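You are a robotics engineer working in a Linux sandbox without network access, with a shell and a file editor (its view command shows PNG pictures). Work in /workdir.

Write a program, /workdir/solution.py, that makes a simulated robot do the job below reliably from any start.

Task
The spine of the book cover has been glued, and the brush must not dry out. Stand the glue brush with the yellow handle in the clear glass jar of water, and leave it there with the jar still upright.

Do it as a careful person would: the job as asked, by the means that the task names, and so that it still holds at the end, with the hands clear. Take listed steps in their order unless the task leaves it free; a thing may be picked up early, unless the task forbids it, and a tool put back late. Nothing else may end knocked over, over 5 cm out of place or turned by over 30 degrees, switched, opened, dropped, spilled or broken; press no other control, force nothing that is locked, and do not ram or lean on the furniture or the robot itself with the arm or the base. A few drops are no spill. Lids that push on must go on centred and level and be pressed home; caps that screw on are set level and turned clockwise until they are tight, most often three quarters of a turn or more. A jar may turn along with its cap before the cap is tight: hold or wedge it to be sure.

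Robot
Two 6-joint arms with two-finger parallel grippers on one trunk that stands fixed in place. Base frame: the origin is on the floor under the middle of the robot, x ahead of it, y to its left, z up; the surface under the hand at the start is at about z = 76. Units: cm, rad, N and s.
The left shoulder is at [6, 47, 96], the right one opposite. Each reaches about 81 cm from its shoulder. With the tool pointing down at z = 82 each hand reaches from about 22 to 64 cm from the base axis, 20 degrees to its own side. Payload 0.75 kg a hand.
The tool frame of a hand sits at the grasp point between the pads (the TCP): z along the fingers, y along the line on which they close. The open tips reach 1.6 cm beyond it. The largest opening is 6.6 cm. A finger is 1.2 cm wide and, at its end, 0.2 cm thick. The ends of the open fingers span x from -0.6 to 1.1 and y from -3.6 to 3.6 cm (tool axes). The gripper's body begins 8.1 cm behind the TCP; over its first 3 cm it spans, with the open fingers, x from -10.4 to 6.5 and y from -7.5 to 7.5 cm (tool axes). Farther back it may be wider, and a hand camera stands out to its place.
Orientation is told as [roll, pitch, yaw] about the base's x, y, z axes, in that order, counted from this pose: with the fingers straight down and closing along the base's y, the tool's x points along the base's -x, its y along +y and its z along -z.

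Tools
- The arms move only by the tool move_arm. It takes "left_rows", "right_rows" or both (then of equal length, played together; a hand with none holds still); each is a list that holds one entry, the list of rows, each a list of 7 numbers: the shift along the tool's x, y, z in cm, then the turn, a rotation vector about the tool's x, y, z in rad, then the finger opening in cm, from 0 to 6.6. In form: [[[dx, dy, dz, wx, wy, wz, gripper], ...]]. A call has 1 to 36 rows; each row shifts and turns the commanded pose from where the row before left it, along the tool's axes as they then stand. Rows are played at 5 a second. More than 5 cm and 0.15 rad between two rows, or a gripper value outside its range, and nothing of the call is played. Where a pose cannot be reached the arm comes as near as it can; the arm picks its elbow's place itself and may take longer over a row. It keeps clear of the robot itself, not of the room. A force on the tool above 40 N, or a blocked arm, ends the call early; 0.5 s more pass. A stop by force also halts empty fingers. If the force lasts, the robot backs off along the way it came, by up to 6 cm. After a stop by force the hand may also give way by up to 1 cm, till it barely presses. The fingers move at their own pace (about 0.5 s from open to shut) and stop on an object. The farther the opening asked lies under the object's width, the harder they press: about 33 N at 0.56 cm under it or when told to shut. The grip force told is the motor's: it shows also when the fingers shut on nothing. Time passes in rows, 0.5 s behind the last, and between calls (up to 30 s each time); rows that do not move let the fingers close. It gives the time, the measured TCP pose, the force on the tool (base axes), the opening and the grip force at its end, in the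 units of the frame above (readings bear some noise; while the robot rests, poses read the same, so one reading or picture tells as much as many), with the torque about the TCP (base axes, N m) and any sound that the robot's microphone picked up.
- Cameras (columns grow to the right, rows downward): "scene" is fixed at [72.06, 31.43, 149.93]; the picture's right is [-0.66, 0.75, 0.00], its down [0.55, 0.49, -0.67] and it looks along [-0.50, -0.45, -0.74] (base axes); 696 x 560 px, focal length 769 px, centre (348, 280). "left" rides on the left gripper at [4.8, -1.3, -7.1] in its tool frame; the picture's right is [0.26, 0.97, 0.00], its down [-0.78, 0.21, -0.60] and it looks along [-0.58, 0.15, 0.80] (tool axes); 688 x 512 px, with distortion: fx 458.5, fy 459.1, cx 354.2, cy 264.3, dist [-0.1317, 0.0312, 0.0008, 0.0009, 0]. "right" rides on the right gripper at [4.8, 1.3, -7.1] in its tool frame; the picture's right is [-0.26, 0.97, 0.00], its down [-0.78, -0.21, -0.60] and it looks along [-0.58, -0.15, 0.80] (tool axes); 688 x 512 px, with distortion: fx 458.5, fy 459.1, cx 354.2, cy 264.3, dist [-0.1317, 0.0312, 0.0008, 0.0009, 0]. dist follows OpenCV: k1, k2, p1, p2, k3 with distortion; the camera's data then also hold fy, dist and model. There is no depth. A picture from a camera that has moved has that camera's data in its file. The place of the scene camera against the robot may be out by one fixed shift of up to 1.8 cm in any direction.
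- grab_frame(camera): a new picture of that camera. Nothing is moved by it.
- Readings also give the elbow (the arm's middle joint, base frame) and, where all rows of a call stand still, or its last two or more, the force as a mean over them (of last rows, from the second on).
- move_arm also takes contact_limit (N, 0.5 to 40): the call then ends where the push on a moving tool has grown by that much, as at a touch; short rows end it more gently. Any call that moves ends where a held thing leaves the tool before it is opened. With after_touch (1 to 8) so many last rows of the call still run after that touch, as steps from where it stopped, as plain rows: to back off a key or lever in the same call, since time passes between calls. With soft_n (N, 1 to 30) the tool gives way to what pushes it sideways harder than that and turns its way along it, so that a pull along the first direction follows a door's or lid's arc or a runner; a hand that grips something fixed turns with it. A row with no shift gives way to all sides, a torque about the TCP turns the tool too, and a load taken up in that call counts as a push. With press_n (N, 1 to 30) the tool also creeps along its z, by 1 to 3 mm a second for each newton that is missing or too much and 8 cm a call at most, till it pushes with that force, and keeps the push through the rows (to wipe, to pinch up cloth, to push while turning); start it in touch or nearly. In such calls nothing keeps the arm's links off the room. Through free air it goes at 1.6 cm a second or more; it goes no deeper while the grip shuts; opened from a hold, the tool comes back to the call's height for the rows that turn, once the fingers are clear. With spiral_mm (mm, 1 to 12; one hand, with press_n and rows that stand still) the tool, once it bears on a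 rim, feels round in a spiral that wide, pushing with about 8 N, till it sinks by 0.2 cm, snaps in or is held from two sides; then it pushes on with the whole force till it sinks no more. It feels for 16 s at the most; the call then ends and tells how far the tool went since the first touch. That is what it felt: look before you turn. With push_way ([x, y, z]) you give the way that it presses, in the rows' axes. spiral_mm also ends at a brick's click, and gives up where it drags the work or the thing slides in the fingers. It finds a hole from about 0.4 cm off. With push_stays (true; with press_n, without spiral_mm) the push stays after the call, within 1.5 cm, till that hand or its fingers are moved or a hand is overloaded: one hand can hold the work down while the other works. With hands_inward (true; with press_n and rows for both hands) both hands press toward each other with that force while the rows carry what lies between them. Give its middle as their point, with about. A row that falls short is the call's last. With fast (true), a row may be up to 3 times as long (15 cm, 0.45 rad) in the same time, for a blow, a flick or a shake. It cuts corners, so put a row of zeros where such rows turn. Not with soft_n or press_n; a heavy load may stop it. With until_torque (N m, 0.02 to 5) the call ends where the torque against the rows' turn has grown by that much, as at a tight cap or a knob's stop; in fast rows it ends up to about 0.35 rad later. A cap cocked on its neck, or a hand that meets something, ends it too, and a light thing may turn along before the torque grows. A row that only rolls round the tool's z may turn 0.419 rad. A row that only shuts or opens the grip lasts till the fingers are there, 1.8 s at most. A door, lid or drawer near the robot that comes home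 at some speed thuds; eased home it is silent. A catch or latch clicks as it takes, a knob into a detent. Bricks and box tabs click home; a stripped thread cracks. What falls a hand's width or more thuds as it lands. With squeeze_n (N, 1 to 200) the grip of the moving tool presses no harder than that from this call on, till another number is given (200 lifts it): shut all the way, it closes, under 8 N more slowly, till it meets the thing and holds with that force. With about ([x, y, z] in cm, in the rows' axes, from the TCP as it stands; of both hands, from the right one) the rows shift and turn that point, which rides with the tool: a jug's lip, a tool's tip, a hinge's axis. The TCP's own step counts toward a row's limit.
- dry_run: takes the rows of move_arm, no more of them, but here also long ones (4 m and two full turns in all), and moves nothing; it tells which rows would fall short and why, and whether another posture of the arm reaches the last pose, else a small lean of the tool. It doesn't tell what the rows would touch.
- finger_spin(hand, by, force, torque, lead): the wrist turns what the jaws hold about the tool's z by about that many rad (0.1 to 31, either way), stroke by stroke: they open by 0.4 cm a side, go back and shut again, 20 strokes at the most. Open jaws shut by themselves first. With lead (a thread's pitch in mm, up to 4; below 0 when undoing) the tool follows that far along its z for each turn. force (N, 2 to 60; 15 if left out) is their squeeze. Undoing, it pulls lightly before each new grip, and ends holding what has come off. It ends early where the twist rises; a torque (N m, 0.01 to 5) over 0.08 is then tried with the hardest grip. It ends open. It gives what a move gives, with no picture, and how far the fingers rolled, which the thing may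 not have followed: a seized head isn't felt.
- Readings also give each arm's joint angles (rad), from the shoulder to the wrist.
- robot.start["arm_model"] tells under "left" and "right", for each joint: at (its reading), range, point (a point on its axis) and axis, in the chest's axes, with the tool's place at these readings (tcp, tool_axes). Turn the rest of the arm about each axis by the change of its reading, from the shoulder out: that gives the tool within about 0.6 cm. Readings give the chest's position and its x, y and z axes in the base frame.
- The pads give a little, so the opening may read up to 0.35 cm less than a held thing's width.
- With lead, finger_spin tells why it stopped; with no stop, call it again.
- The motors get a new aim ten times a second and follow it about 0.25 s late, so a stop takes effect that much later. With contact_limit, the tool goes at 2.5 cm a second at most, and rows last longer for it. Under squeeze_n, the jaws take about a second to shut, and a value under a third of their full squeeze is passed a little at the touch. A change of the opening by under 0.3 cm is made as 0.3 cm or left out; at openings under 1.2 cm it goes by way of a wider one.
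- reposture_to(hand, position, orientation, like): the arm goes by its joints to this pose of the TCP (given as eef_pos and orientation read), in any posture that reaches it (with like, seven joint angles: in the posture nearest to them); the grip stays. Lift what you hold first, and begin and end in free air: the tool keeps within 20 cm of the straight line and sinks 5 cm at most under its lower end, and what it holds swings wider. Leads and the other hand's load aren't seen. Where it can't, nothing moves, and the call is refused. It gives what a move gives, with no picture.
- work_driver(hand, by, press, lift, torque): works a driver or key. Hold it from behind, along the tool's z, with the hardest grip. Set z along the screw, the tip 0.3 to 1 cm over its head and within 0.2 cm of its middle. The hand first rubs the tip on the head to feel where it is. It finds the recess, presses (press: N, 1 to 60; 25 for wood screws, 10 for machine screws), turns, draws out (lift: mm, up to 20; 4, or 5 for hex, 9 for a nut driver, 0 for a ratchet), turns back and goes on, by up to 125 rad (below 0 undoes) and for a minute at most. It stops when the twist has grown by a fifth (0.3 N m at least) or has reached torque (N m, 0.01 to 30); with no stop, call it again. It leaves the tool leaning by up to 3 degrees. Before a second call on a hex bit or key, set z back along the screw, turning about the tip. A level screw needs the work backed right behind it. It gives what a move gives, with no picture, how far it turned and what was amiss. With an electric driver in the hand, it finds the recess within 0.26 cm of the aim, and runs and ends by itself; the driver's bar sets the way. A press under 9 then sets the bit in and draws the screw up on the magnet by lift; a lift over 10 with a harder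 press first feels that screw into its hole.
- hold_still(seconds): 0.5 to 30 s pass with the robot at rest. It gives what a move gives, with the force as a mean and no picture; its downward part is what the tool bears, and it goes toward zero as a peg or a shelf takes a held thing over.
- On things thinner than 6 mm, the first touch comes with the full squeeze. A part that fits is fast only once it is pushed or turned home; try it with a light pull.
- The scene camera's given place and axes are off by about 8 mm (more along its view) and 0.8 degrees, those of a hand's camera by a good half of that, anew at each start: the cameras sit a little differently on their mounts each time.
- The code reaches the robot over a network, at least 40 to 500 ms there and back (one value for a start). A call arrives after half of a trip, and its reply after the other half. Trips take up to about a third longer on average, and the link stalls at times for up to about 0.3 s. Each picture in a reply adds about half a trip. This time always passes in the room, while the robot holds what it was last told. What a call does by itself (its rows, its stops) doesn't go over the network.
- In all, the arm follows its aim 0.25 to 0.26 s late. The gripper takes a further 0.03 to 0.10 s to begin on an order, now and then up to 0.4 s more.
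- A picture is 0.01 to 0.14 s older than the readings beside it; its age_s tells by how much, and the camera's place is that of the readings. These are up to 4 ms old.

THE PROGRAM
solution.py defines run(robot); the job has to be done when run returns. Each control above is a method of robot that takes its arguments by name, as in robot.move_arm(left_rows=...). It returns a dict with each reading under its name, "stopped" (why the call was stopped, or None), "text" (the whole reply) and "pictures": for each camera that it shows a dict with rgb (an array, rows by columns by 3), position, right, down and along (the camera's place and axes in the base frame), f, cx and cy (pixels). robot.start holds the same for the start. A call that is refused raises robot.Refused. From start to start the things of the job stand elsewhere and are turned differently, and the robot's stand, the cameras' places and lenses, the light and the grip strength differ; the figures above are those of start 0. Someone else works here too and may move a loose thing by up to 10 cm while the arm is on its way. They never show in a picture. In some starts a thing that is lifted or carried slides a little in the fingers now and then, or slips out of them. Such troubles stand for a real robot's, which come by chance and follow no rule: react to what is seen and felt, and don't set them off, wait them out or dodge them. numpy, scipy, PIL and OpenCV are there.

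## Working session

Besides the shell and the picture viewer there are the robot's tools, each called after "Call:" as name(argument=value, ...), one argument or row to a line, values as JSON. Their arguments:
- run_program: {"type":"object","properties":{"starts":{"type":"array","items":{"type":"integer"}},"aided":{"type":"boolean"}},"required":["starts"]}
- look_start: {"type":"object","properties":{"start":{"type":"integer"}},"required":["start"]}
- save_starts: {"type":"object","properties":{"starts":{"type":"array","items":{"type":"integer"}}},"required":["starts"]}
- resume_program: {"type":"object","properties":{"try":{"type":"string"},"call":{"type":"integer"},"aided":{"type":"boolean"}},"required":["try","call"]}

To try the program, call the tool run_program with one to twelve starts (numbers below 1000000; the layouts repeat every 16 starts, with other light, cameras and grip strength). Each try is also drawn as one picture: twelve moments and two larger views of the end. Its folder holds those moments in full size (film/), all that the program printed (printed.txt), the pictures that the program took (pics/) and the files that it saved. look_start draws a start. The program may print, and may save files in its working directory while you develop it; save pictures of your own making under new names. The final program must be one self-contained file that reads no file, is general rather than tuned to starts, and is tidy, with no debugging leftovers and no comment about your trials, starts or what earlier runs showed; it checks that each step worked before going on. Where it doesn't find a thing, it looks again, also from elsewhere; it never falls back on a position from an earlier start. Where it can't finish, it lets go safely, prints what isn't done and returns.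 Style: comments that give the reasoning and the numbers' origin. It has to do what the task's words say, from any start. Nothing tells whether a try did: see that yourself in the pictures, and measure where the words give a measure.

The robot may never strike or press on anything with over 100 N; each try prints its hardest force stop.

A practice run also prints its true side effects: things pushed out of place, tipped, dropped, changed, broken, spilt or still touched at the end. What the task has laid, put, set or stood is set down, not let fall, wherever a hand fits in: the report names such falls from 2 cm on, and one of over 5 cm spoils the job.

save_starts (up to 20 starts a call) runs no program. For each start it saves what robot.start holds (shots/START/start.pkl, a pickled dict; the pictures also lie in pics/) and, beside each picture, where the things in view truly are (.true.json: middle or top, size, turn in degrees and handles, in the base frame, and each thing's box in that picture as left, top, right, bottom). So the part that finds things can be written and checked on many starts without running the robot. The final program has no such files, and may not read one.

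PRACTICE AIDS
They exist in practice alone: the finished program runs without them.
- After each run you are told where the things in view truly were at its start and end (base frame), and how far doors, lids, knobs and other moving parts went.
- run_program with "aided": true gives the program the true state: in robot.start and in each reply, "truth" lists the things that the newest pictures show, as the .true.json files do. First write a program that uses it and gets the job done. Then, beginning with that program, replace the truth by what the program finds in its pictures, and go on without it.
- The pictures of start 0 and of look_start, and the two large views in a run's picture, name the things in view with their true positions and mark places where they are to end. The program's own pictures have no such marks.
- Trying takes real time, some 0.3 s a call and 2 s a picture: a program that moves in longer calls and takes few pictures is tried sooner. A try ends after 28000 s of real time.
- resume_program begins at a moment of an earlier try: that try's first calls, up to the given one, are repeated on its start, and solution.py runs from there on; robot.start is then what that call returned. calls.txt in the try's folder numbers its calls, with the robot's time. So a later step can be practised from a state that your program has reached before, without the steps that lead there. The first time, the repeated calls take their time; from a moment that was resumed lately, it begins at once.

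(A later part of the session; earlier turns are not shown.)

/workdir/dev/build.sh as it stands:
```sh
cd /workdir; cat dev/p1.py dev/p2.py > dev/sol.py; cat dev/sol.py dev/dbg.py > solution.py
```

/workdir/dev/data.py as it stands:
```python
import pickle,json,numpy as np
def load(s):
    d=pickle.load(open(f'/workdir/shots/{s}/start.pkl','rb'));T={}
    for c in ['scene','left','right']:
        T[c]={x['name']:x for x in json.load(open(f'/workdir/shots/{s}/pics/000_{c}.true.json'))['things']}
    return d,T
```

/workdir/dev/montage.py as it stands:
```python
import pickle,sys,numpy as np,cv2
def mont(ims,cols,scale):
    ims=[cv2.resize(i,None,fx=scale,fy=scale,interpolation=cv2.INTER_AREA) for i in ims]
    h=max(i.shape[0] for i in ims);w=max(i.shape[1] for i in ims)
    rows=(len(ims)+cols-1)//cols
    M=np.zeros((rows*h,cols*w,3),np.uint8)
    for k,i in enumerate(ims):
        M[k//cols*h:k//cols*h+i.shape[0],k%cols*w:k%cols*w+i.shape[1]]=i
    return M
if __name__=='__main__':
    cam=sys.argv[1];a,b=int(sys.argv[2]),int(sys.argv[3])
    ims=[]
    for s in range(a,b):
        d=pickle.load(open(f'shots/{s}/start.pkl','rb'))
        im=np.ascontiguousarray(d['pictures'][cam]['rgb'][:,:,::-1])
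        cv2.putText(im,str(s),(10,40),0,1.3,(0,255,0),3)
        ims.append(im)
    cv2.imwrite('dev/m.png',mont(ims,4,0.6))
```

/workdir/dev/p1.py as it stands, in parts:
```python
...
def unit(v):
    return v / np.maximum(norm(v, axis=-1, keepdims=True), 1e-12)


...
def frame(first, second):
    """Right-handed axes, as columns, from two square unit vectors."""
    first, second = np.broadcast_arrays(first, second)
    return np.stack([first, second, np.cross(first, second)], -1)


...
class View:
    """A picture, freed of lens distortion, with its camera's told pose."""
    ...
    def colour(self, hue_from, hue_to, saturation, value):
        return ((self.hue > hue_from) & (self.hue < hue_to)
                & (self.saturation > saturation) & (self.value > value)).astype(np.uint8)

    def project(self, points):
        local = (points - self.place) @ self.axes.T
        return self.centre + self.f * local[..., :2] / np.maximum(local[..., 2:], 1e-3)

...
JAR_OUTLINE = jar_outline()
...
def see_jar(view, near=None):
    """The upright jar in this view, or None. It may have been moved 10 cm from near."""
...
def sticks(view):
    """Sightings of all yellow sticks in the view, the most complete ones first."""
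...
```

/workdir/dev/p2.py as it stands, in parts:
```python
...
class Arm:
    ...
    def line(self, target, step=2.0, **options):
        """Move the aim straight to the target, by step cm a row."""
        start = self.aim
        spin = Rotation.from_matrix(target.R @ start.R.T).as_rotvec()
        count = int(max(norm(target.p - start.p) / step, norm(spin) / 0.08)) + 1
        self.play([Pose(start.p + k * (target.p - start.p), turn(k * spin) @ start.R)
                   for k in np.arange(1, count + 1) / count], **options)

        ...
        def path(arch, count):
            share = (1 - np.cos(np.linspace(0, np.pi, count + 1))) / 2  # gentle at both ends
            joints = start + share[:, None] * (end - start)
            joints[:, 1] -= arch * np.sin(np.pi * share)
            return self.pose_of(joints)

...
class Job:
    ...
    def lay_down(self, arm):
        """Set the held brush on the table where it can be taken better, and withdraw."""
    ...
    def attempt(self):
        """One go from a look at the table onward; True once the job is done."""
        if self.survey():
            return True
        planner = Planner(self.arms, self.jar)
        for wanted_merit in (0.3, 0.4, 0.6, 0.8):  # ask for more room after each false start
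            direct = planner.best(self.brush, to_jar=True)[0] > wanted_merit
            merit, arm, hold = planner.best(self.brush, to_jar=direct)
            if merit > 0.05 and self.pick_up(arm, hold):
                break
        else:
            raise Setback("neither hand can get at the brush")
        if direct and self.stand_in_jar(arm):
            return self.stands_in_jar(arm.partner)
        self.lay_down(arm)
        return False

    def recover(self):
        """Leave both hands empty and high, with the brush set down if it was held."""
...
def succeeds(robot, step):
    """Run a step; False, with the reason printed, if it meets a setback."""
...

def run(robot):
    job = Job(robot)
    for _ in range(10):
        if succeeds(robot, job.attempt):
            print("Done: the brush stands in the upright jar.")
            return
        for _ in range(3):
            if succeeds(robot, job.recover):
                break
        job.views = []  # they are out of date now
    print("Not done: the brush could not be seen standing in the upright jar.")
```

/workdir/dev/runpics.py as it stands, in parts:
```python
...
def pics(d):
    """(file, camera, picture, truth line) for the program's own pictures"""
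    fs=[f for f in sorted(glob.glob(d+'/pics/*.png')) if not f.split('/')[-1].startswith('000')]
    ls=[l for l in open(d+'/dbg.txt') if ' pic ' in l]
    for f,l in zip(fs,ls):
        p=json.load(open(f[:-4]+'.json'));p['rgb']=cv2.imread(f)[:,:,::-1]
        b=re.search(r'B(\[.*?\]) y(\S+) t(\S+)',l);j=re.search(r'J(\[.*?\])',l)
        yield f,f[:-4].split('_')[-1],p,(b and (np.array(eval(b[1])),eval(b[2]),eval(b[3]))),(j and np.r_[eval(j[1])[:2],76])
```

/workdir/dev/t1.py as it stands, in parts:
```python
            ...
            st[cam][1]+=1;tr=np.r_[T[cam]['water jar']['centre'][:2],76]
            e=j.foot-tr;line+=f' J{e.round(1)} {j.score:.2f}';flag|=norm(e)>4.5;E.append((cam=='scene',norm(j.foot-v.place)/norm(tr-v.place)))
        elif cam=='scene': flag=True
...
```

```bash
cd /workdir && python3 - <<'E'
s=open('dev/p2.py').read()
a=s.index('def run(robot):')
s=s[:a]+'''def run(robot):
    job, ready = Job(robot), True
    for _ in range(10):
        if ready and succeeds(robot, job.attempt):
            print("Done: the brush stands in the upright jar.")
            return
        ready = succeeds(robot, job.recover)
    print("Not done: the brush could not be seen standing in the upright jar.")
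'''
s=s.replace('''            else:
                self.lay_down(arm)
''','''            else:
                self.lay_down(arm)
        self.views = []  # they are out of date now
''')
open('dev/p2.py','w').write(s)
E
sh dev/build.sh
cat > dev/sum.sh <<'E'
# summary of a batch: sum.sh NNN
for d in $(ls -d /workdir/runs/$1_* | sort -V); do echo "== $d  pics $(grep -c ' pic ' $d/dbg.txt) $(grep -o ' t[0-9.]* [lr] ' $d/dbg.txt | tail -1) jarNone $(sed 1,4d $d/dbg.txt | grep -c 'see_jar None') heldNone $(grep -c 'see_held None' $d/dbg.txt) standFalse $(grep -c 'see_standing False' $d/dbg.txt) lie $(grep fit_lying $d/dbg.txt | grep -o 'misfit [0-9.]*' | cut -d' ' -f2 | tr '\n' ' ')"; grep "^pick_up\|>>>\|handier\|jar_moved True" $d/dbg.txt | cut -c1-150; grep fit_held $d/dbg.txt | sed 's/ c\[.*misfit/ misfit/'; done
E
```

```text
(no output)
```

Call:
run_program(
  starts=[3,4,5,8,9,10,11,12,13,14,15,16],
  aided=true,
)

```text
start 3: the program ran to its end; ended at 130 s after 86 calls; force stops 0; side effects: none; picture: runs/010_start3/film.png
truly, at the start (base frame, cm): glue brush middle [41.3, -7.7, 76.4], turned 108.0 degrees; water jar middle [38.3, 16.3, 80.8], turned 127.0 degrees; eraser middle [58.0, -4.0, 76.6], turned -65.0 degrees
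truly, at the end (base frame, cm): glue brush middle [40.3, 17.3, 84.3], turned -151.0 degrees; water jar middle [38.3, 16.3, 80.8], turned 127.0 degrees; glue pot middle [60.5, 33.5, 78.3], turned -90.0 degrees; bone folder middle [60.4, 15.2, 76.3], turned -78.0 degrees; sponge middle [61.5, 48.0, 77.5]; foil sheet middle [72.4, 31.5, 76.1], its own corners [[67.6, 39.0, 76.1], [67.3, 24.1, 76.0], [77.3, 23.9, 76.0], [77.5, 38.9, 76.1]], 100% lying open; ruler middle [58.0, -61.0, 76.1], turned -88.0 degrees; cotton rag middle [59.6, 62.4, 77.0], its own corners [[63.4, 66.8, 76.1], [68.7, 60.5, 76.1], [53.1, 54.3, 76.1], [55.7, 65.1, 76.5]], 64% lying open; eraser middle [58.0, -4.0, 76.6], turned -65.0 degrees; pencil middle [63.5, -2.5, 76.4], turned -96.0 degrees
truly, parts that move: cover spine turns from 90 (shut) to 0 (open) degrees: -0 at the start, -0 to -0 on the way, -0 at the end; third signature turns from 0 (shut) to 175 (open) degrees: -0 at the start, -0 to -0 on the way, -0 at the end; fifth signature turns from 0 (shut) to 175 (open) degrees: -0 at the start, -0 to -0 on the way, -0 at the end
Setback: the brush slipped out of the fingers.
Done: the brush stands in the upright jar.

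start 4: the program ran to its end; ended at 123 s after 80 calls; force stops 0; side effects: none; picture: runs/010_start4/film.png
truly, at the start (base frame, cm): glue brush middle [48.1, -17.6, 76.4], turned -93.0 degrees; water jar middle [42.2, 6.9, 80.8], turned -78.0 degrees; bone folder middle [65.5, 10.2, 76.3], turned -78.0 degrees; glue pot middle [65.5, 28.5, 78.3], turned -90.0 degrees
truly, at the end (base frame, cm): glue brush middle [42.1, 8.9, 84.2], turned -84.0 degrees; water jar middle [42.2, 6.9, 80.8], turned -78.0 degrees; bone folder middle [65.5, 10.2, 76.3], turned -78.0 degrees; ruler middle [63.0, -66.0, 76.1], turned -88.0 degrees
truly, parts that move: cover spine turns from 90 (shut) to 0 (open) degrees: -0 at the start, -0 to -0 on the way, -0 at the end; fifth signature turns from 0 (shut) to 175 (open) degrees: -0 at the start, -0 to -0 on the way, -0 at the end; fourth signature turns from 0 (shut) to 175 (open) degrees: -0 at the start, -0 to -0 on the way, -0 at the end; third signature turns from 0 (shut) to 175 (open) degrees: -0 at the start, -0 to -0 on the way, -0 at the end; second signature turns from 0 (shut) to 175 (open) degrees: -0 at the start, -0 to -0 on the way, -0 at the end
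Setback: the brush has moved.
Setback: the brush has moved.
Done: the brush stands in the upright jar.

start 5: the program ran to its end; ended at 71 s after 47 calls; force stops 0; side effects: none; picture: runs/010_start5/film.png
truly, at the start (base frame, cm): glue brush middle [42.0, -13.6, 76.4], turned 78.0 degrees; water jar middle [42.8, 11.9, 80.8], turned 99.0 degrees
truly, at the end (base frame, cm): glue brush middle [44.7, 12.7, 84.1], turned -155.0 degrees; water jar middle [42.8, 11.9, 80.8], turned 99.0 degrees; bone folder middle [65.4, 20.2, 76.3], turned -78.0 degrees; ruler middle [63.0, -56.0, 76.1], turned -88.0 degrees
Done: the brush stands in the upright jar.

start 8: the program ran to its end; ended at 62 s after 44 calls; force stops 0; side effects: none; picture: runs/010_start8/film.png
truly, at the start (base frame, cm): glue brush middle [40.4, -39.4, 76.4], turned 155.0 degrees; water jar middle [35.5, -3.4, 80.8], turned -42.0 degrees; eraser middle [53.0, -39.0, 76.6], turned -65.0 degrees; grey board middle [54.5, -55.5, 76.1], turned -4.0 degrees; pencil middle [58.5, -37.5, 76.4], turned -96.0 degrees; cotton rag middle [54.6, 27.4, 77.0], its own corners [[58.4, 31.8, 76.1], [63.7, 25.4, 76.1], [48.1, 19.3, 76.1], [50.7, 30.1, 76.5]], 64% lying open; bone folder middle [55.4, -19.8, 76.3], turned -78.0 degrees
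truly, at the end (base frame, cm): glue brush middle [37.2, -4.6, 84.2], turned 147.0 degrees; water jar middle [35.5, -3.4, 80.8], turned -42.0 degrees; grey board middle [54.5, -55.5, 76.1], turned -4.0 degrees; cotton rag middle [54.6, 27.4, 77.0], its own corners [[58.4, 31.8, 76.1], [63.7, 25.4, 76.1], [48.1, 19.3, 76.1], [50.7, 30.1, 76.5]], 64% lying open; eraser middle [53.0, -39.0, 76.6], turned -65.0 degrees; sponge middle [56.5, 13.0, 77.5]; pencil middle [58.5, -37.5, 76.4], turned -96.0 degrees; glue pot middle [55.5, -1.5, 78.3], turned -90.0 degrees
truly, parts that move: cover spine turns from 90 (shut) to 0 (open) degrees: -0 at the start, -0 to -0 on the way, -0 at the end; third signature turns from 0 (shut) to 175 (open) degrees: -0 at the start, -0 to -0 on the way, -0 at the end; fifth signature turns from 0 (shut) to 175 (open) degrees: -0 at the start, -0 to -0 on the way, -0 at the end; second signature turns from 0 (shut) to 175 (open) degrees: -0 at the start, -0 to -0 on the way, -0 at the end; fourth signature turns from 0 (shut) to 175 (open) degrees: -0 at the start, -0 to -0 on the way, -0 at the end; front board turns from 90 (shut) to 0 (open) degrees: 0 at the start, 0 to 0 on the way, 0 at the end
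Done: the brush stands in the upright jar.

start 9: the program ran to its end; ended at 332 s after 249 calls; force stops 0; side effects: none; picture: runs/010_start9/film.png
truly, at the start (base frame, cm): glue brush middle [48.5, -7.5, 76.4], turned -77.0 degrees; water jar middle [48.8, 17.1, 80.8], turned -141.0 degrees; eraser middle [58.0, -4.0, 76.6], turned -65.0 degrees; bone folder middle [60.5, 15.2, 76.3], turned -78.0 degrees; grey board middle [59.5, -20.5, 76.1], turned -4.0 degrees; pencil middle [63.5, -2.5, 76.4], turned -96.0 degrees; glue pot middle [60.5, 33.5, 78.3], turned -90.0 degrees
truly, at the end (base frame, cm): glue brush middle [49.8, 19.0, 84.2], turned -118.0 degrees; water jar middle [48.8, 17.1, 80.8], turned -141.0 degrees; sponge middle [61.5, 48.0, 77.5]; cotton rag middle [59.6, 62.4, 77.0], its own corners [[63.4, 66.8, 76.1], [68.7, 60.4, 76.1], [53.1, 54.3, 76.1], [55.7, 65.1, 76.5]], 64% lying open; glue pot middle [60.5, 33.5, 78.3], turned -90.0 degrees
truly, parts that move: cover spine turns from 90 (shut) to 0 (open) degrees: -0 at the start, -0 to -0 on the way, -0 at the end; front board turns from 90 (shut) to 0 (open) degrees: 0 at the start, 0 to 0 on the way, 0 at the end; third signature turns from 0 (shut) to 175 (open) degrees: -0 at the start, -0 to -0 on the way, -0 at the end; fifth signature turns from 0 (shut) to 175 (open) degrees: -0 at the start, -0 to -0 on the way, -0 at the end; second signature turns from 0 (shut) to 175 (open) degrees: -0 at the start, -0 to -0 on the way, -0 at the end
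Setback: the brush has moved.
Setback: the brush has moved.
Setback: the brush has moved.
Setback: the brush has moved.
Setback: the fingers did not close on the handle.
Setback: the brush has moved.
Setback: the brush has moved.
Done: the brush stands in the upright jar.

start 10: the program ran to its end; ended at 73 s after 47 calls; force stops 0; side effects: none; picture: runs/010_start10/film.png
truly, at the start (base frame, cm): glue brush middle [31.2, -14.0, 76.4], turned 165.0 degrees; water jar middle [32.2, 11.6, 80.8], turned 114.0 degrees; grey board middle [54.5, -25.5, 76.1], turned -4.0 degrees; eraser middle [53.0, -9.0, 76.6], turned -65.0 degrees; pencil middle [58.5, -7.5, 76.4], turned -96.0 degrees; bone folder middle [55.5, 10.2, 76.3], turned -78.0 degrees; iron weight middle [67.8, -38.8, 79.9], turned -90.0 degrees; glue pot middle [55.5, 28.5, 78.3], turned -90.0 degrees
truly, at the end (base frame, cm): glue brush middle [34.1, 12.4, 84.2], turned -155.0 degrees; water jar middle [32.2, 11.6, 80.8], turned 114.0 degrees; ruler middle [53.0, -66.0, 76.1], turned -88.0 degrees; bone folder middle [55.5, 10.2, 76.3], turned -78.0 degrees; grey board middle [54.5, -25.5, 76.1], turned -4.0 degrees; press screw middle [74.5, -66.9, 101.7], turned to 0.0 degrees (shut 0.0, open 2925.0); iron weight middle [67.8, -38.8, 79.9], turned -90.0 degrees
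truly, parts that move: press screw turns from 0 (shut) to 2925 (open) degrees: 0 at the start, 0 to 0 on the way, 0 at the end
Done: the brush stands in the upright jar.

start 11: the program ran to its end; ended at 542 s after 370 calls; force stops 0; side effects: none; picture: runs/010_start11/film.png
truly, at the start (base frame, cm): glue brush middle [35.0, -4.5, 76.4], turned 122.0 degrees; water jar middle [50.7, 39.0, 80.8], turned -111.0 degrees; eraser middle [63.0, 1.0, 76.6], turned -65.0 degrees
truly, at the end (base frame, cm): glue brush middle [38.5, 6.3, 76.4], turned 86.0 degrees; water jar middle [50.7, 39.0, 80.8], turned -111.0 degrees; eraser middle [63.0, 1.0, 76.6], turned -65.0 degrees; pencil middle [68.5, 2.5, 76.4], turned -96.0 degrees; grey board middle [64.5, -15.5, 76.1], turned -4.0 degrees; bone folder middle [65.4, 20.2, 76.3], turned -78.0 degrees; ruler middle [63.0, -56.0, 76.1], turned -88.0 degrees
Setback: the jar did not stay under the brush.
Setback: the brush has moved.
Setback: the brush has moved.
Setback: the brush has moved.
Setback: the brush slipped out of the fingers.
Setback: the jar did not stay under the brush.
Setback: the brush slipped out of the fingers.
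Setback: the brush has moved.
Setback: the brush has moved.
Setback: the brush has moved.
Not done: the brush could not be seen standing in the upright jar.

start 12: the program ran to its end; ended at 76 s after 50 calls; force stops 0; side effects: none; picture: runs/010_start12/film.png
truly, at the start (base frame, cm): glue brush middle [31.9, -10.4, 76.4], turned -24.0 degrees; water jar middle [42.0, 6.4, 80.8], turned 60.0 degrees; bone folder middle [60.4, 5.2, 76.3], turned -78.0 degrees; glue pot middle [60.5, 23.5, 78.3], turned -90.0 degrees; eraser middle [58.0, -14.0, 76.6], turned -65.0 degrees
truly, at the end (base frame, cm): glue brush middle [41.5, 8.4, 84.2], turned -81.0 degrees; water jar middle [42.0, 6.4, 80.8], turned 60.0 degrees; ruler middle [58.0, -71.0, 76.1], turned -88.0 degrees; grey board middle [59.5, -30.5, 76.1], turned -4.0 degrees; bone folder middle [60.4, 5.2, 76.3], turned -78.0 degrees; glue pot middle [60.5, 23.5, 78.3], turned -90.0 degrees
Done: the brush stands in the upright jar.

start 13: the program ran to its end; ended at 61 s after 43 calls; force stops 0; side effects: none; picture: runs/010_start13/film.png
truly, at the start (base frame, cm): glue brush middle [36.4, -13.9, 76.4], turned -67.0 degrees; water jar middle [39.2, 11.3, 80.8], turned -16.0 degrees; eraser middle [53.0, 1.0, 76.6], turned -65.0 degrees; grey board middle [54.5, -15.5, 76.1], turned -4.0 degrees; bone folder middle [55.4, 20.2, 76.3], turned -78.0 degrees; pencil middle [58.5, 2.5, 76.4], turned -96.0 degrees; glue pot middle [55.5, 38.5, 78.3], turned -90.0 degrees
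truly, at the end (base frame, cm): glue brush middle [39.2, 13.4, 84.2], turned -91.0 degrees; water jar middle [39.2, 11.3, 80.8], turned -16.0 degrees; ruler middle [53.0, -56.0, 76.1], turned -88.0 degrees; bone folder middle [55.4, 20.2, 76.3], turned -78.0 degrees; eraser middle [53.0, 1.0, 76.6], turned -65.0 degrees; press platen middle [74.5, -55.5, 86.7], slid to 0.0 (shut 0.0, open 6.5); glue pot middle [55.5, 38.5, 78.3], turned -90.0 degrees
truly, parts that move: cover spine turns from 90 (shut) to 0 (open) degrees: -0 at the start, -0 to -0 on the way, -0 at the end; front board turns from 90 (shut) to 0 (open) degrees: 0 at the start, 0 to 0 on the way, 0 at the end; press platen slides from 0 (shut) to 65 (open) mm: 0 at the start, 0 to 0 on the way, 0 at the end
Done: the brush stands in the upright jar.

start 14: the program ran to its end; ended at 583 s after 396 calls; force stops 0; side effects: none; picture: runs/010_start14/film.png
truly, at the start (base frame, cm): glue brush middle [28.1, -0.9, 76.4], turned -87.0 degrees; water jar middle [33.7, 25.4, 80.8], turned -51.0 degrees; eraser middle [53.0, -9.0, 76.6], turned -65.0 degrees; bone folder middle [55.5, 10.2, 76.3], turned -78.0 degrees; pencil middle [58.5, -7.5, 76.4], turned -96.0 degrees; glue pot middle [55.5, 28.5, 78.3], turned -90.0 degrees; sponge middle [56.5, 43.0, 77.5]; grey board middle [54.5, -25.5, 76.1], turned -4.0 degrees
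truly, at the end (base frame, cm): glue brush middle [35.0, 27.0, 84.2], turned -124.0 degrees; water jar middle [33.7, 25.4, 80.8], turned -51.0 degrees; cotton rag middle [54.6, 57.4, 77.0], its own corners [[58.4, 61.8, 76.1], [63.7, 55.4, 76.1], [48.1, 49.3, 76.1], [50.7, 60.1, 76.5]], 64% lying open; sponge middle [56.5, 43.0, 77.5]; glue pot middle [55.5, 28.5, 78.3], turned -90.0 degrees
truly, parts that move: front board turns from 90 (shut) to 0 (open) degrees: 0 at the start, 0 to 0 on the way, 0 at the end; cover spine turns from 90 (shut) to 0 (open) degrees: -0 at the start, -0 to -0 on the way, -0 at the end
Setback: the jar did not stay under the brush.
Setback: the jar did not stay under the brush.
Setback: the brush has moved.
Setback: the jar did not stay under the brush.
Done: the brush stands in the upright jar.

start 15: the program ran to its end; ended at 229 s after 173 calls; force stops 0; side effects: none; picture: runs/010_start15/film.png
truly, at the start (base frame, cm): glue brush middle [36.5, 2.2, 76.4], turned 166.0 degrees; water jar middle [35.7, 18.6, 80.8], turned -146.0 degrees; eraser middle [53.0, -9.0, 76.6], turned -65.0 degrees; bone folder middle [55.5, 10.2, 76.3], turned -78.0 degrees; glue pot middle [55.5, 28.5, 78.3], turned -90.0 degrees; pencil middle [58.5, -7.5, 76.4], turned -96.0 degrees; sponge middle [56.5, 43.0, 77.5]; grey board middle [54.5, -25.5, 76.1], turned -4.0 degrees
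truly, at the end (base frame, cm): glue brush middle [36.8, 20.4, 84.2], turned -129.0 degrees; water jar middle [35.7, 18.6, 80.8], turned -146.0 degrees; cotton rag middle [54.6, 57.4, 77.0], its own corners [[58.4, 61.8, 76.1], [63.7, 55.4, 76.1], [48.1, 49.3, 76.1], [50.7, 60.1, 76.5]], 64% lying open; sponge middle [56.5, 43.0, 77.5]; glue pot middle [55.5, 28.5, 78.3], turned -90.0 degrees; eraser middle [53.0, -9.0, 76.6], turned -65.0 degrees; bone folder middle [55.5, 10.2, 76.3], turned -78.0 degrees; pencil middle [58.5, -7.5, 76.4], turned -96.0 degrees
truly, parts that move: cover spine turns from 90 (shut) to 0 (open) degrees: -0 at the start, -0 to -0 on the way, -0 at the end; front board turns from 90 (shut) to 0 (open) degrees: 0 at the start, 0 to 0 on the way, 0 at the end; third signature turns from 0 (shut) to 175 (open) degrees: -0 at the start, -0 to -0 on the way, -0 at the end; second signature turns from 0 (shut) to 175 (open) degrees: -0 at the start, -0 to -0 on the way, -0 at the end; fourth signature turns from 0 (shut) to 175 (open) degrees: -0 at the start, -0 to -0 on the way, -0 at the end; fifth signature turns from 0 (shut) to 175 (open) degrees: -0 at the start, -0 to -0 on the way, -0 at the end
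Setback: the brush slipped out of the fingers.
Setback: the brush slipped out of the fingers.
Setback: the brush has moved.
Done: the brush stands in the upright jar.

start 16: the program ran to its end; ended at 90 s after 50 calls; force stops 0; side effects: none; picture: runs/010_start16/film.png
truly, at the start (base frame, cm): glue brush middle [38.4, -13.3, 76.4], turned -157.0 degrees; water jar middle [43.3, 13.0, 80.8], turned 11.0 degrees; bone folder middle [60.5, 10.2, 76.3], turned -78.0 degrees; glue pot middle [60.5, 28.5, 78.3], turned -90.0 degrees; eraser middle [58.0, -9.0, 76.6], turned -65.0 degrees
truly, at the end (base frame, cm): glue brush middle [41.5, 12.1, 84.2], turned 28.0 degrees; water jar middle [43.3, 13.0, 80.8], turned 11.0 degrees; glue pot middle [60.5, 28.5, 78.3], turned -90.0 degrees; bone folder middle [60.5, 10.2, 76.3], turned -78.0 degrees; ruler middle [58.0, -66.0, 76.1], turned -88.0 degrees; foil sheet middle [72.4, 26.4, 76.1], its own corners [[67.6, 34.0, 76.1], [67.3, 19.0, 76.0], [77.3, 18.9, 76.0], [77.6, 33.8, 76.1]], 100% lying open
truly, parts that move: cover spine turns from 90 (shut) to 0 (open) degrees: -0 at the start, -0 to -0 on the way, -0 at the end
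Done: the brush stands in the upright jar.
```

```bash
cd /workdir && for s in 4 9 11 14 15; do echo == $s; grep -B4 ">>> Setback: the brush has moved" runs/010_start$s/dbg.txt | grep "pic\|fit_l" | cut -c1-120; done; echo; for s in 3 11 15; do echo == $s; grep -B4 -A2 ">>> Setback: the brush slipped" runs/010_start$s/dbg.txt | grep " t[0-9]" | cut -c1-230; done
```

```text
== 4
  7 pic right B[49.9, -23.1, 76.4] y-93.0 t0 z[76.0, 76.8] J[42.2, 6.9, 80.8] t0
fit_lying c[ 49.84 -22.    76.51] tip[ 49.31 -31.29  76.51] yaw-93 el0 misfit 18.7 marks [18.6]
  32 pic right B[50.3, -24.4, 76.4] y-93.0 t0 z[76.0, 76.8] J[42.2, 6.9, 80.8] t0
fit_lying c[ 49.77 -24.25  75.68] tip[ 48.59 -33.48  75.68] yaw-97 el0 misfit 6.2 marks [18.6]
== 9
  17 pic left B[48.5, -7.5, 76.4] y-77.0 t0 z[76.0, 76.8] J[48.8, 17.1, 80.8] t0
fit_lying c[48.61 -6.89 77.12] tip[ 51.1  -15.85  77.12] yaw-74 el0 misfit 6.1 marks [6.0]
  36 pic left B[48.5, -7.5, 76.4] y-77.0 t0 z[76.0, 76.8] J[48.8, 17.1, 80.8] t0
fit_lying c[48.58 -6.77 77.33] tip[ 51.1  -15.72  77.33] yaw-74 el0 misfit 6.0 marks [6.0]
  77 pic left B[48.4, -7.5, 76.4] y-76.0 t0 z[76.0, 76.8] J[48.8, 17.1, 80.8] t0
fit_lying c[48.62 -6.9  77.11] tip[ 51.17 -15.84  77.11] yaw-74 el0 misfit 6.4 marks [6.0]
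  94 pic left B[48.6, -7.4, 76.4] y-72.0 t0 z[76.0, 76.8] J[48.8, 17.1, 80.8] t0
fit_lying c[47.93 -5.62 77.7 ] tip[ 50.72 -14.49  77.7 ] yaw-73 el0 misfit 9.1 marks [6.0]
  158 pic left B[48.6, -7.4, 76.4] y-72.0 t0 z[76.0, 76.8] J[48.8, 17.1, 80.8] t0
fit_lying c[48.78 -6.8  76.99] tip[ 52.05 -15.5   76.99] yaw-69 el0 misfit 6.3 marks [6.0, 18.6]
  198 pic left B[48.6, -7.4, 76.4] y-72.0 t0 z[76.0, 76.8] J[48.8, 17.1, 80.8] t0
fit_lying c[48.66 -6.4  76.92] tip[ 51.91 -15.12  76.92] yaw-70 el0 misfit 6.1 marks [6.0]
== 11
  111 pic left B[34.2, 0.2, 76.4] y-93.0 t0 z[76.0, 76.8] J[50.7, 39.0, 80.8] t0
fit_lying c[34.28  0.61 75.68] tip[34.35 -8.69 75.68] yaw-90 el0 misfit 7.4 marks [18.6]
  128 pic left B[34.2, 0.2, 76.4] y-93.0 t0 z[76.0, 76.8] J[50.7, 39.0, 80.8] t0
fit_lying c[34.49  0.03 76.35] tip[34.57 -9.27 76.35] yaw-90 el0 misfit 6.7 marks [18.6]
  156 pic left B[34.2, 0.2, 76.4] y-93.0 t0 z[76.0, 76.8] J[50.7, 39.0, 80.8] t0
fit_lying c[34.25  0.61 76.97] tip[34.33 -8.69 76.97] yaw-90 el0 misfit 6.3 marks [18.6]
  335 pic left B[38.5, 6.3, 76.4] y86.0 t41 z[75.7, 77.1] J[50.7, 39.0, 80.8] t0
fit_lying c[42.01  3.49 77.9 ] tip[42.29 12.78 77.9 ] yaw88 el0 misfit 10.0 marks [18.6]
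  352 pic left B[38.5, 6.3, 76.4] y86.0 t41 z[75.7, 77.1] J[50.7, 39.0, 80.8] t0
fit_lying c[38.77  5.53 75.71] tip[38.86 14.83 75.71] yaw89 el0 misfit 8.9 marks [18.6]
  367 pic left B[38.5, 6.3, 76.4] y86.0 t41 z[75.7, 77.1] J[50.7, 39.0, 80.8] t0
fit_lying c[36.14 10.18 74.51] tip[36.36 19.48 74.51] yaw89 el0 misfit 10.9 marks [18.6]
== 14
  240 pic left B[33.2, 9.0, 76.4] y148.0 t0 z[76.0, 76.8] J[33.7, 25.4, 80.8] t0
fit_lying c[35.79  9.22 75.21] tip[28.07 14.41 75.21] yaw146 el0 misfit 11.4 marks [18.6]
== 15
  84 pic left B[40.3, 0.0, 76.4] y163.0 t41 z[75.7, 77.1] J[35.7, 18.6, 80.8] t0
fit_lying c[35.96  1.97 80.81] tip[27.23  5.17 80.81] yaw160 el0 misfit 9.6 marks [18.6]

== 3
  27 t35.4 r n5 [42.85, -10.46, 77.39] lag [0.14 0.3  0.6 ] F [-1.5, -2.2, 2.8] w 0.72   B[41.9, -7.5, 76.4] y107.0 t0 z[76.0, 76.8] J[38.3, 16.3, 80.8] t0
  28 t38.0 r n10 [42.36, -10.82, 85.22] lag [-0.35 -0.06 -5.76] F [3.2, 3.2, 1.3] w 0.0 stopped in row 8 (right hand): the held thing left the tool; the commanded pose is now the measured one  B[41.6, -9.2, 76.4] y110.0 t41 z[75.7
  29 t39.4 l n3 [33.81, 51.88, 103.0] lag [ 0.09 -0.08 -0.43] F [4.8, 0.7, 3.7] w 6.6   B[41.6, -9.2, 76.4] y110.0 t41 z[75.7, 77.1] J[38.3, 16.3, 80.8] t0
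  30 t40.9 r n3 [42.35, -10.83, 85.21] lag [-0.01 -0.01 -0.01] F [2.6, 3.2, 1.6] w 3.6   B[41.6, -9.2, 76.4] y110.0 t41 z[75.7, 77.1] J[38.3, 16.3, 80.8] t0
== 11
  186 t253.7 l n5 [34.52, 3.71, 77.67] lag [ 0.   -0.36  0.58] F [-10.0, 11.4, 6.3] w 0.73   B[34.5, 0.1, 76.4] y-92.0 t1 z[76.0, 76.8] J[50.7, 39.0, 80.8] t0
  187 t256.3 l n10 [34.39, 4.09, 88.8] lag [-0.13  0.02 -2.14] F [-0.5, -0.5, -8.8] w 0.0   B[34.4, 3.5, 79.7] y-92.0 t8 z[78.0, 81.4] J[50.7, 39.0, 80.8] t0
  188 t257.7 l n3 [34.4, 4.06, 88.91] lag [-0.12 -0.01 -2.03] F [0.6, -2.2, -8.5] w 3.6   B[34.5, 5.3, 76.4] y-92.0 t0 z[76.0, 76.8] J[50.7, 39.0, 80.8] t0
  189 t258.7 l n2 [34.41, 4.04, 90.41] lag [-0.11 -0.03 -2.12] F [0.1, 0.7, -9.0] w 3.6   B[34.5, 5.3, 76.4] y-92.0 t0 z[76.0, 76.8] J[50.7, 39.0, 80.8] t0
  321 t454.6 l n5 [39.24, 2.07, 77.63] lag [ 0.1  -0.25  0.78] F [-12.7, 17.1, 5.3] w 0.73   B[39.5, 5.7, 76.4] y86.0 t0 z[76.0, 76.8] J[50.7, 39.0, 80.8] t0
  322 t456.9 l n10 [38.88, 2.59, 83.02] lag [-0.26  0.27 -7.94] F [2.0, -1.8, 0.3] w 0.0 stopped in row 6 (left hand): the held thing left the tool; the commanded pose is now the measured one  B[38.5, 6.3, 76.4] y86.0 t41 z[75.7, 
  323 t458.2 l n3 [38.9, 2.6, 83.02] lag [0.02 0.01 0.  ] F [0.7, -1.1, 1.2] w 3.6   B[38.5, 6.3, 76.4] y86.0 t41 z[75.7, 77.1] J[50.7, 39.0, 80.8] t0
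  324 t459.9 l n5 [38.71, 2.85, 88.52] lag [-0.17  0.26 -1.98] F [0.5, -0.3, -7.0] w 3.6   B[38.5, 6.3, 76.4] y86.0 t41 z[75.7, 77.1] J[50.7, 39.0, 80.8] t0
== 15
  25 t30.8 l n5 [39.99, 1.43, 77.53] lag [ 0.28 -0.03  0.41] F [-3.2, 3.7, 4.9] w 0.71   B[36.5, 2.6, 76.4] y167.0 t1 z[76.0, 76.8] J[35.7, 18.6, 80.8] t0
  26 t33.7 l n10 [39.65, 1.86, 87.36] lag [-0.06  0.4  -4.02] F [3.0, -5.0, 1.6] w 0.0 stopped in row 10 (left hand): the held thing left the tool; the commanded pose is now the measured one  B[37.3, 2.4, 76.4] y165.0 t0 z[76.0, 7
  27 t35.1 l n3 [39.64, 1.86, 87.35] lag [-0.01  0.   -0.01] F [3.2, -4.8, 1.4] w 3.6   B[37.3, 2.4, 76.4] y165.0 t0 z[76.0, 76.8] J[35.7, 18.6, 80.8] t0
  28 t36.3 l n3 [39.46, 2.05, 89.25] lag [-0.19  0.19 -1.26] F [-9.4, 12.0, -8.0] w 3.6   B[37.3, 2.4, 76.4] y165.0 t0 z[76.0, 76.8] J[35.7, 18.6, 80.8] t0
  63 t78.3 l n5 [41.0, 1.35, 77.51] lag [ 0.25 -0.3   1.04] F [-1.1, 3.3, 5.0] w 0.71   B[37.3, 2.6, 76.4] y166.0 t2 z[76.0, 76.8] J[35.7, 18.6, 80.8] t0
  64 t80.5 l n10 [40.44, 2.05, 82.7] lag [-0.24  0.31 -8.  ] F [-0.6, 0.9, 0.5] w 0.0 stopped in row 6 (left hand): the held thing left the tool; the commanded pose is now the measured one  B[36.6, 2.9, 76.4] y164.0 t41 z[75.7, 77
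  65 t81.9 l n3 [40.46, 2.05, 82.62] lag [ 0.02  0.   -0.08] F [12.4, -16.9, 1.8] w 3.6   B[36.6, 2.9, 76.4] y164.0 t41 z[75.7, 77.1] J[35.7, 18.6, 80.8] t0
  66 t83.6 l n6 [40.09, 2.52, 88.52] lag [-0.21  0.28 -2.06] F [-2.8, 3.9, -8.7] w 3.6   B[36.6, 2.9, 76.4] y164.0 t41 z[75.7, 77.1] J[35.7, 18.6, 80.8] t0
```

```bash
cd /workdir && for s in 11 14; do echo == $s; grep -m1 -B22 "jar_moved True" runs/010_start$s/dbg.txt | cut -c1-170; done
```

```text
== 11
see_jar None
plan_post None
  29 t41.4 l n1 [50.61, 40.57, 103.1] lag [-0.15 -0.24  0.35] F [-1.8, 0.2, 4.9] w 0.66   B[51.0, 40.8, 98.3] y-114.0 t81 z[89.0, 107.5] J[50.7, 39.0, 80.8] t0
fit_held n1 c[50.75 40.8  98.71] tip[50.52 39.23 89.55] yaw-98 el80 jar[50.2 39.4 76. ] rel[ 0.54  1.4  22.71] misfit 0.21 side1 tilt-19 sw-0 grip14.0 ERR[ 0.24 -0.4   0.
  30 t42.6 l n3 [50.82, 40.63, 101.23] lag [-0.1  -0.27  0.53] F [-0.8, -0.1, 4.7] w 0.66   B[51.1, 40.9, 96.4] y-124.0 t81 z[87.1, 105.6] J[50.7, 39.0, 80.8] t0
  31 pic scene B[51.1, 40.9, 96.4] y-124.0 t81 z[87.1, 105.6] J[50.7, 39.0, 80.8] t0
see_jar [49.22 38.42 77.63] 0.67
see_held [6.0, 2.2]
  32 pic right B[51.1, 40.9, 96.3] y-124.0 t81 z[87.1, 105.6] J[50.7, 39.0, 80.8] t0
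see_jar None
plan_post None
  33 t44.1 l n1 [50.82, 40.64, 101.18] lag [-0.1  -0.26  0.48] F [0.1, -1.7, 4.0] w 0.66   B[51.1, 40.9, 96.3] y-124.0 t81 z[87.0, 105.6] J[50.7, 39.0, 80.8] t0
fit_held n1 c[50.87 40.88 96.89] tip[50.42 39.31 87.74] yaw-106 el80 jar[50.1  39.51 76.  ] rel[ 0.76  1.37 20.89] misfit 0.22 side1 tilt-19 sw0 grip13.9 ERR[ 0.36 -0.53 
lower_into_jar c[50.38 40.27 85.56] tip[49.83 38.75 76.4 ] yaw-110 el80
  34 t45.9 l n6 [50.79, 40.77, 98.06] lag [ 0.04 -0.26  0.59] F [1.7, -2.7, 4.3] w 0.66   B[51.0, 41.0, 93.2] y-126.0 t81 z[83.9, 102.5] J[50.7, 39.0, 80.8] t0
  35 pic scene B[51.0, 41.0, 93.2] y-127.0 t81 z[83.9, 102.4] J[50.7, 39.0, 80.8] t0
jar_moved False
  36 t48.9 l n10 [50.45, 40.33, 92.03] lag [0.1  0.06 0.28] F [-11.1, 8.3, 6.4] w 0.66   B[50.7, 40.7, 87.2] y-133.0 t81 z[77.9, 96.5] J[50.7, 39.0, 80.8] t0
  37 t50.1 l n3 [50.32, 39.85, 90.88] lag [ 0.04 -0.1   0.31] F [-9.9, 8.8, 7.2] w 0.66   B[50.6, 40.1, 86.0] y-130.0 t81 z[76.7, 95.3] J[50.7, 39.0, 80.8] t0
  38 t51.1 l n2 [50.3, 39.87, 90.44] lag [-0.04 -0.24  0.5 ] F [-8.6, 5.4, 9.6] w 0.66   B[50.6, 40.1, 85.6] y-129.0 t81 z[76.3, 94.9] J[50.7, 39.0, 80.8] t0
  39 t51.9 l n1 [50.49, 39.98, 90.38] lag [ 0.07 -0.28  0.94] F [-10.2, 7.7, 13.4] w 0.66   B[50.7, 40.2, 85.6] y-131.0 t80 z[76.3, 94.8] J[50.7, 39.0, 80.8] t0
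  40 pic scene B[50.7, 40.2, 85.6] y-131.0 t80 z[76.3, 94.8] J[50.7, 39.0, 80.8] t0
jar_moved True
== 14
see_jar [34.94 24.42 78.01] 0.76
see_held None
  36 pic right B[34.8, 28.2, 96.9] y-110.0 t72 z[87.9, 105.8] J[33.7, 25.4, 80.8] t0
see_jar [30.46 25.19 75.08] 0.74
see_held [6.0, 2.2]
plan_post [  5.6  -31.74  32.14]
  37 t55.4 r n11 [36.77, -0.01, 103.92] lag [-0.18 -0.09  0.47] F [-22.1, -24.5, -13.8] w 6.61   B[34.7, 28.2, 96.8] y-110.0 t72 z[87.8, 105.8] J[33.7, 25.4, 80.8] t0
  38 pic right B[34.7, 28.2, 96.8] y-110.0 t72 z[87.8, 105.8] J[33.7, 25.4, 80.8] t0
see_jar [30.96 25.63 78.5 ] 0.75
see_held [6.0, 2.2]
  39 t56.8 l n1 [34.76, 28.72, 100.44] lag [ 0.13 -0.06  0.46] F [0.2, 0.6, 4.3] w 0.7   B[34.7, 28.2, 96.8] y-110.0 t72 z[87.8, 105.8] J[33.7, 25.4, 80.8] t0
fit_held n2 c[34.28 28.3  96.56] tip[33.26 25.34 87.8 ] yaw-109 el70 jar[33.21 25.36 76.  ] rel[ 1.07  2.94 20.56] misfit 0.40 side1 tilt-1 sw1 grip13.2 ERR[ 0.07  0.14 -
lower_into_jar c[33.74 26.79 85.14] tip[32.65 23.8  76.4 ] yaw-110 el70
  40 t58.7 l n6 [34.78, 28.65, 97.24] lag [ 0.11 -0.19  0.59] F [1.2, -4.0, 5.0] w 0.7   B[34.8, 28.1, 93.5] y-110.0 t72 z[84.6, 102.5] J[33.7, 25.4, 80.8] t0
  41 pic right B[34.8, 28.1, 93.5] y-110.0 t72 z[84.6, 102.5] J[33.7, 25.4, 80.8] t0
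jar_moved False
  42 t61.6 l n10 [34.29, 27.64, 91.35] lag [0.16 0.22 0.42] F [-6.9, 10.8, 3.7] w 0.7   B[34.2, 27.1, 87.6] y-114.0 t72 z[78.6, 96.5] J[33.7, 25.4, 80.8] t0
  43 t62.8 l n3 [34.26, 27.24, 90.07] lag [0.19 0.24 0.48] F [-6.3, 11.7, 4.3] w 0.7   B[34.2, 26.7, 86.2] y-112.0 t72 z[77.3, 95.2] J[33.7, 25.4, 80.8] t0
  44 t63.9 l n2 [34.23, 27.15, 89.44] lag [0.18 0.16 0.5 ] F [-6.0, 11.4, 4.5] w 0.7   B[34.2, 26.7, 85.6] y-111.0 t72 z[76.6, 94.6] J[33.7, 25.4, 80.8] t0
  45 t64.7 l n1 [34.36, 26.99, 89.16] lag [ 0.3  -0.07  0.55] F [0.8, 0.2, 5.2] w 0.7   B[34.4, 26.4, 85.3] y-111.0 t71 z[76.4, 94.3] J[33.7, 25.4, 80.8] t0
  46 pic right B[34.4, 26.4, 85.3] y-111.0 t71 z[76.4, 94.2] J[33.7, 25.4, 80.8] t0
  47 pic right B[34.4, 26.4, 85.3] y-111.0 t71 z[76.4, 94.2] J[33.7, 25.4, 80.8] t0
jar_moved True
```

```bash
cd /workdir && cat > dev/ov.py <<'E'
# overlay sightings on run pictures:  ov.py cols scale run:n,n run:n ...   (n = dbg call number)
import sys,glob,cv2,os,json
sys.path.insert(0,'/workdir/dev')
from p1 import *
from montage import mont
def getpic(d,n):
    fs=[f for f in sorted(glob.glob(d+'/pics/*.png')) if not f.split('/')[-1].startswith('000')]
    ns=[int(l.split()[0]) for l in open(d+'/dbg.txt') if ' pic ' in l]
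    f=fs[ns.index(n)];p=json.load(open(f[:-4]+'.json'));p['rgb']=cv2.imread(f)[:,:,::-1]
    return View(f[:-4].split('_')[-1],p)
if __name__=='__main__':
  cols=int(sys.argv[1]);sc=float(sys.argv[2]);ims=[]
  for a in sys.argv[3:]:
    r,ns=a.split(':')
    for n in ns.split(','):
        v=getpic('/workdir/runs/'+r,int(n));im=v.rgb[:,:,::-1].copy()
        for s in list(sticks(v))[:1]:
            cv2.line(im,*[tuple(e.round().astype(int).tolist()) for e in s.ends],(0,255,0),1)
            for m in s.marks.values(): cv2.circle(im,tuple(m.round().astype(int).tolist()),6,(255,255,0),2)
        j=see_jar(v)
        if j:
            across = unit(np.cross(j.axis, v.place - j.foot));ax=frame(np.cross(across, j.axis), across).T
            for q in v.project(j.foot+JAR_OUTLINE[:,:3]@ax): cv2.circle(im,tuple(q.round().astype(int).tolist()),1,(0,255,0),-1)
            cv2.putText(im,f'{j.score:.2f}',(5,60),0,1,(0,255,0),2)
        cv2.putText(im,r+' '+n,(5,30),0,1,(0,255,0),2);ims.append(im)
  cv2.imwrite('/workdir/dev/m.png',mont(ims,cols,sc))
E
python3 dev/ov.py 4 0.48 010_start11:335,352,367,40 010_start14:240,46 010_start15:84 010_start9:94
```

```text
(no output)
```

View /workdir/dev/m.png

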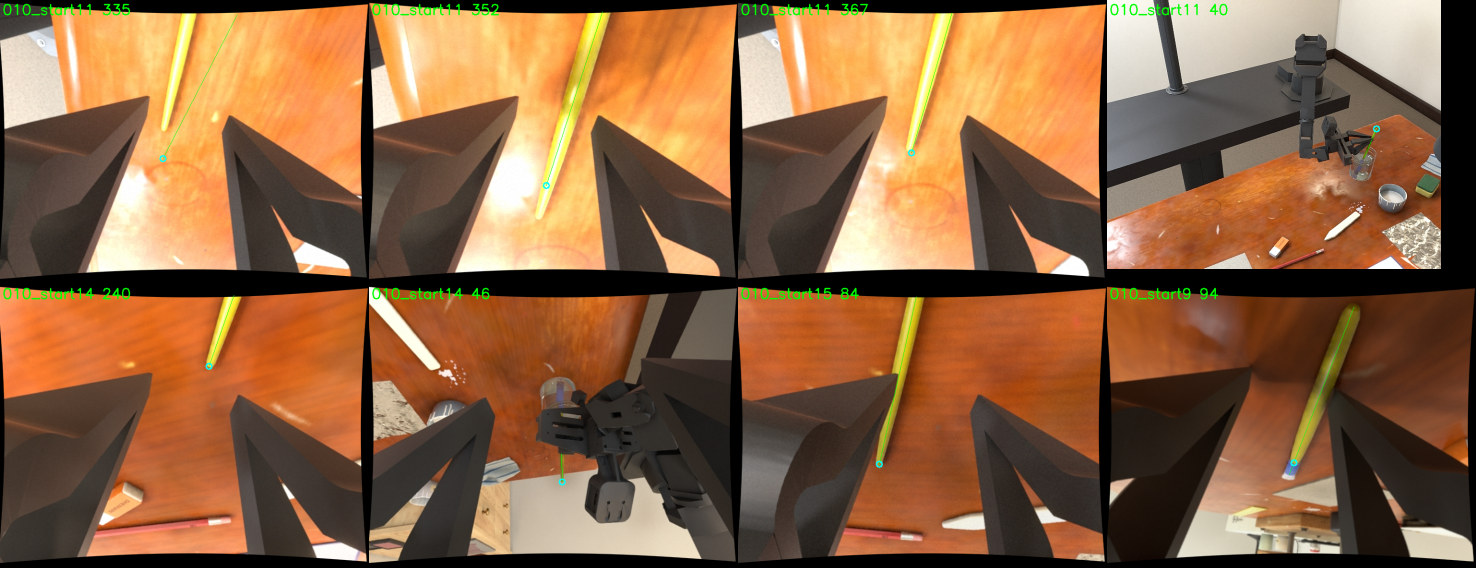

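```bash
cd /workdir/dev && cat > t4.py <<'E'
from ov import *
from data import load
ims=[]
vs=[getpic('/workdir/runs/'+r,n) for r,n in (('010_start11',335),('010_start11',352),('009_start2',8),('009_start8',33),('010_start9',94))]
# brightest saved starts
L=[]
for s in range(80):
    d,T=load(s)
    for c in ('right','scene'):
        im=d['pictures'][c]['rgb'];v=None
        L.append((((im[...,0]>235)&(im[...,1]>200)&(im[...,2]<150)).mean(),s,c,np.percentile(im.reshape(-1,3),99.5,axis=0)))
L.sort(key=lambda x:-x[0])
for l in L[:8]: print(l)
vs+=[View(c,load(s)[0]['pictures'][c]) for _,s,c,_ in L[:3]]
for v in vs:
    m=v.colour(8,80,0.35,40)>0
    print([(lo,np.percentile(v.hue[k],[50,90]).round().tolist()) for lo in (120,160,200,220,230,240,250) if (k:=m&(v.value>=lo)&(v.value<lo+10)).sum()>200])
    clip=v.value>235
    y=np.where(clip,v.colour(54,80,.35,40),v.colour(45,80,.35,40)|v.colour(37,80,.55,40))
    ims+=[v.rgb[:,:,::-1].copy(),cv2.merge([y*255]*3)]
cv2.imwrite('m.png',mont(ims,4,0.4))
E
python3 t4.py
```

```text
(np.float64(0.022488197865353037), 61, 'scene', array([255., 255., 255.]))
(np.float64(0.022043627361918606), 75, 'right', array([255., 254., 248.]))
(np.float64(0.013010424236918604), 30, 'right', array([255., 245., 236.]))
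(np.float64(0.011412154796511628), 62, 'right', array([241., 222., 213.]))
(np.float64(0.0074179006177325585), 29, 'right', array([255., 255., 255.]))
(np.float64(0.0068016215106732345), 22, 'scene', array([255., 255., 255.]))
(np.float64(0.006699672965116279), 61, 'right', array([255., 255., 251.]))
(np.float64(0.003945993822674418), 25, 'right', array([255., 250., 247.]))
[(120, [20.0, 23.0]), (160, [23.0, 28.0]), (200, [26.0, 34.0]), (220, [26.0, 36.0]), (230, [26.0, 36.0]), (240, [24.0, 32.0]), (250, [30.0, 37.0])]
[(120, [21.0, 28.0]), (160, [24.0, 29.0]), (200, [25.0, 40.0]), (220, [26.0, 52.0]), (230, [26.0, 51.0]), (240, [26.0, 49.0]), (250, [33.0, 40.0])]
[(120, [20.0, 26.0]), (160, [22.0, 29.0]), (200, [22.0, 26.0]), (220, [22.0, 31.0]), (230, [22.0, 26.0]), (240, [23.0, 26.0]), (250, [29.0, 33.0])]
[(120, [20.0, 22.0]), (160, [18.0, 29.0]), (200, [19.0, 21.0])]
[(120, [19.0, 28.0]), (160, [22.0, 30.0]), (200, [23.0, 33.0]), (220, [35.0, 45.0]), (230, [47.0, 52.0])]
[(120, [21.0, 26.0]), (160, [22.0, 30.0]), (200, [21.0, 23.0]), (220, [22.0, 24.0]), (230, [21.0, 24.0]), (240, [22.0, 24.0]), (250, [26.0, 40.0])]
[(120, [20.0, 30.0]), (160, [23.0, 32.0]), (200, [22.0, 25.0]), (220, [24.0, 33.0]), (230, [25.0, 36.0]), (240, [26.0, 40.0]), (250, [26.0, 58.0])]
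[(120, [22.0, 31.0]), (160, [22.0, 24.0]), (200, [33.0, 34.0]), (220, [33.0, 48.0]), (230, [48.0, 50.0]), (240, [49.0, 51.0]), (250, [50.0, 53.0])]
```

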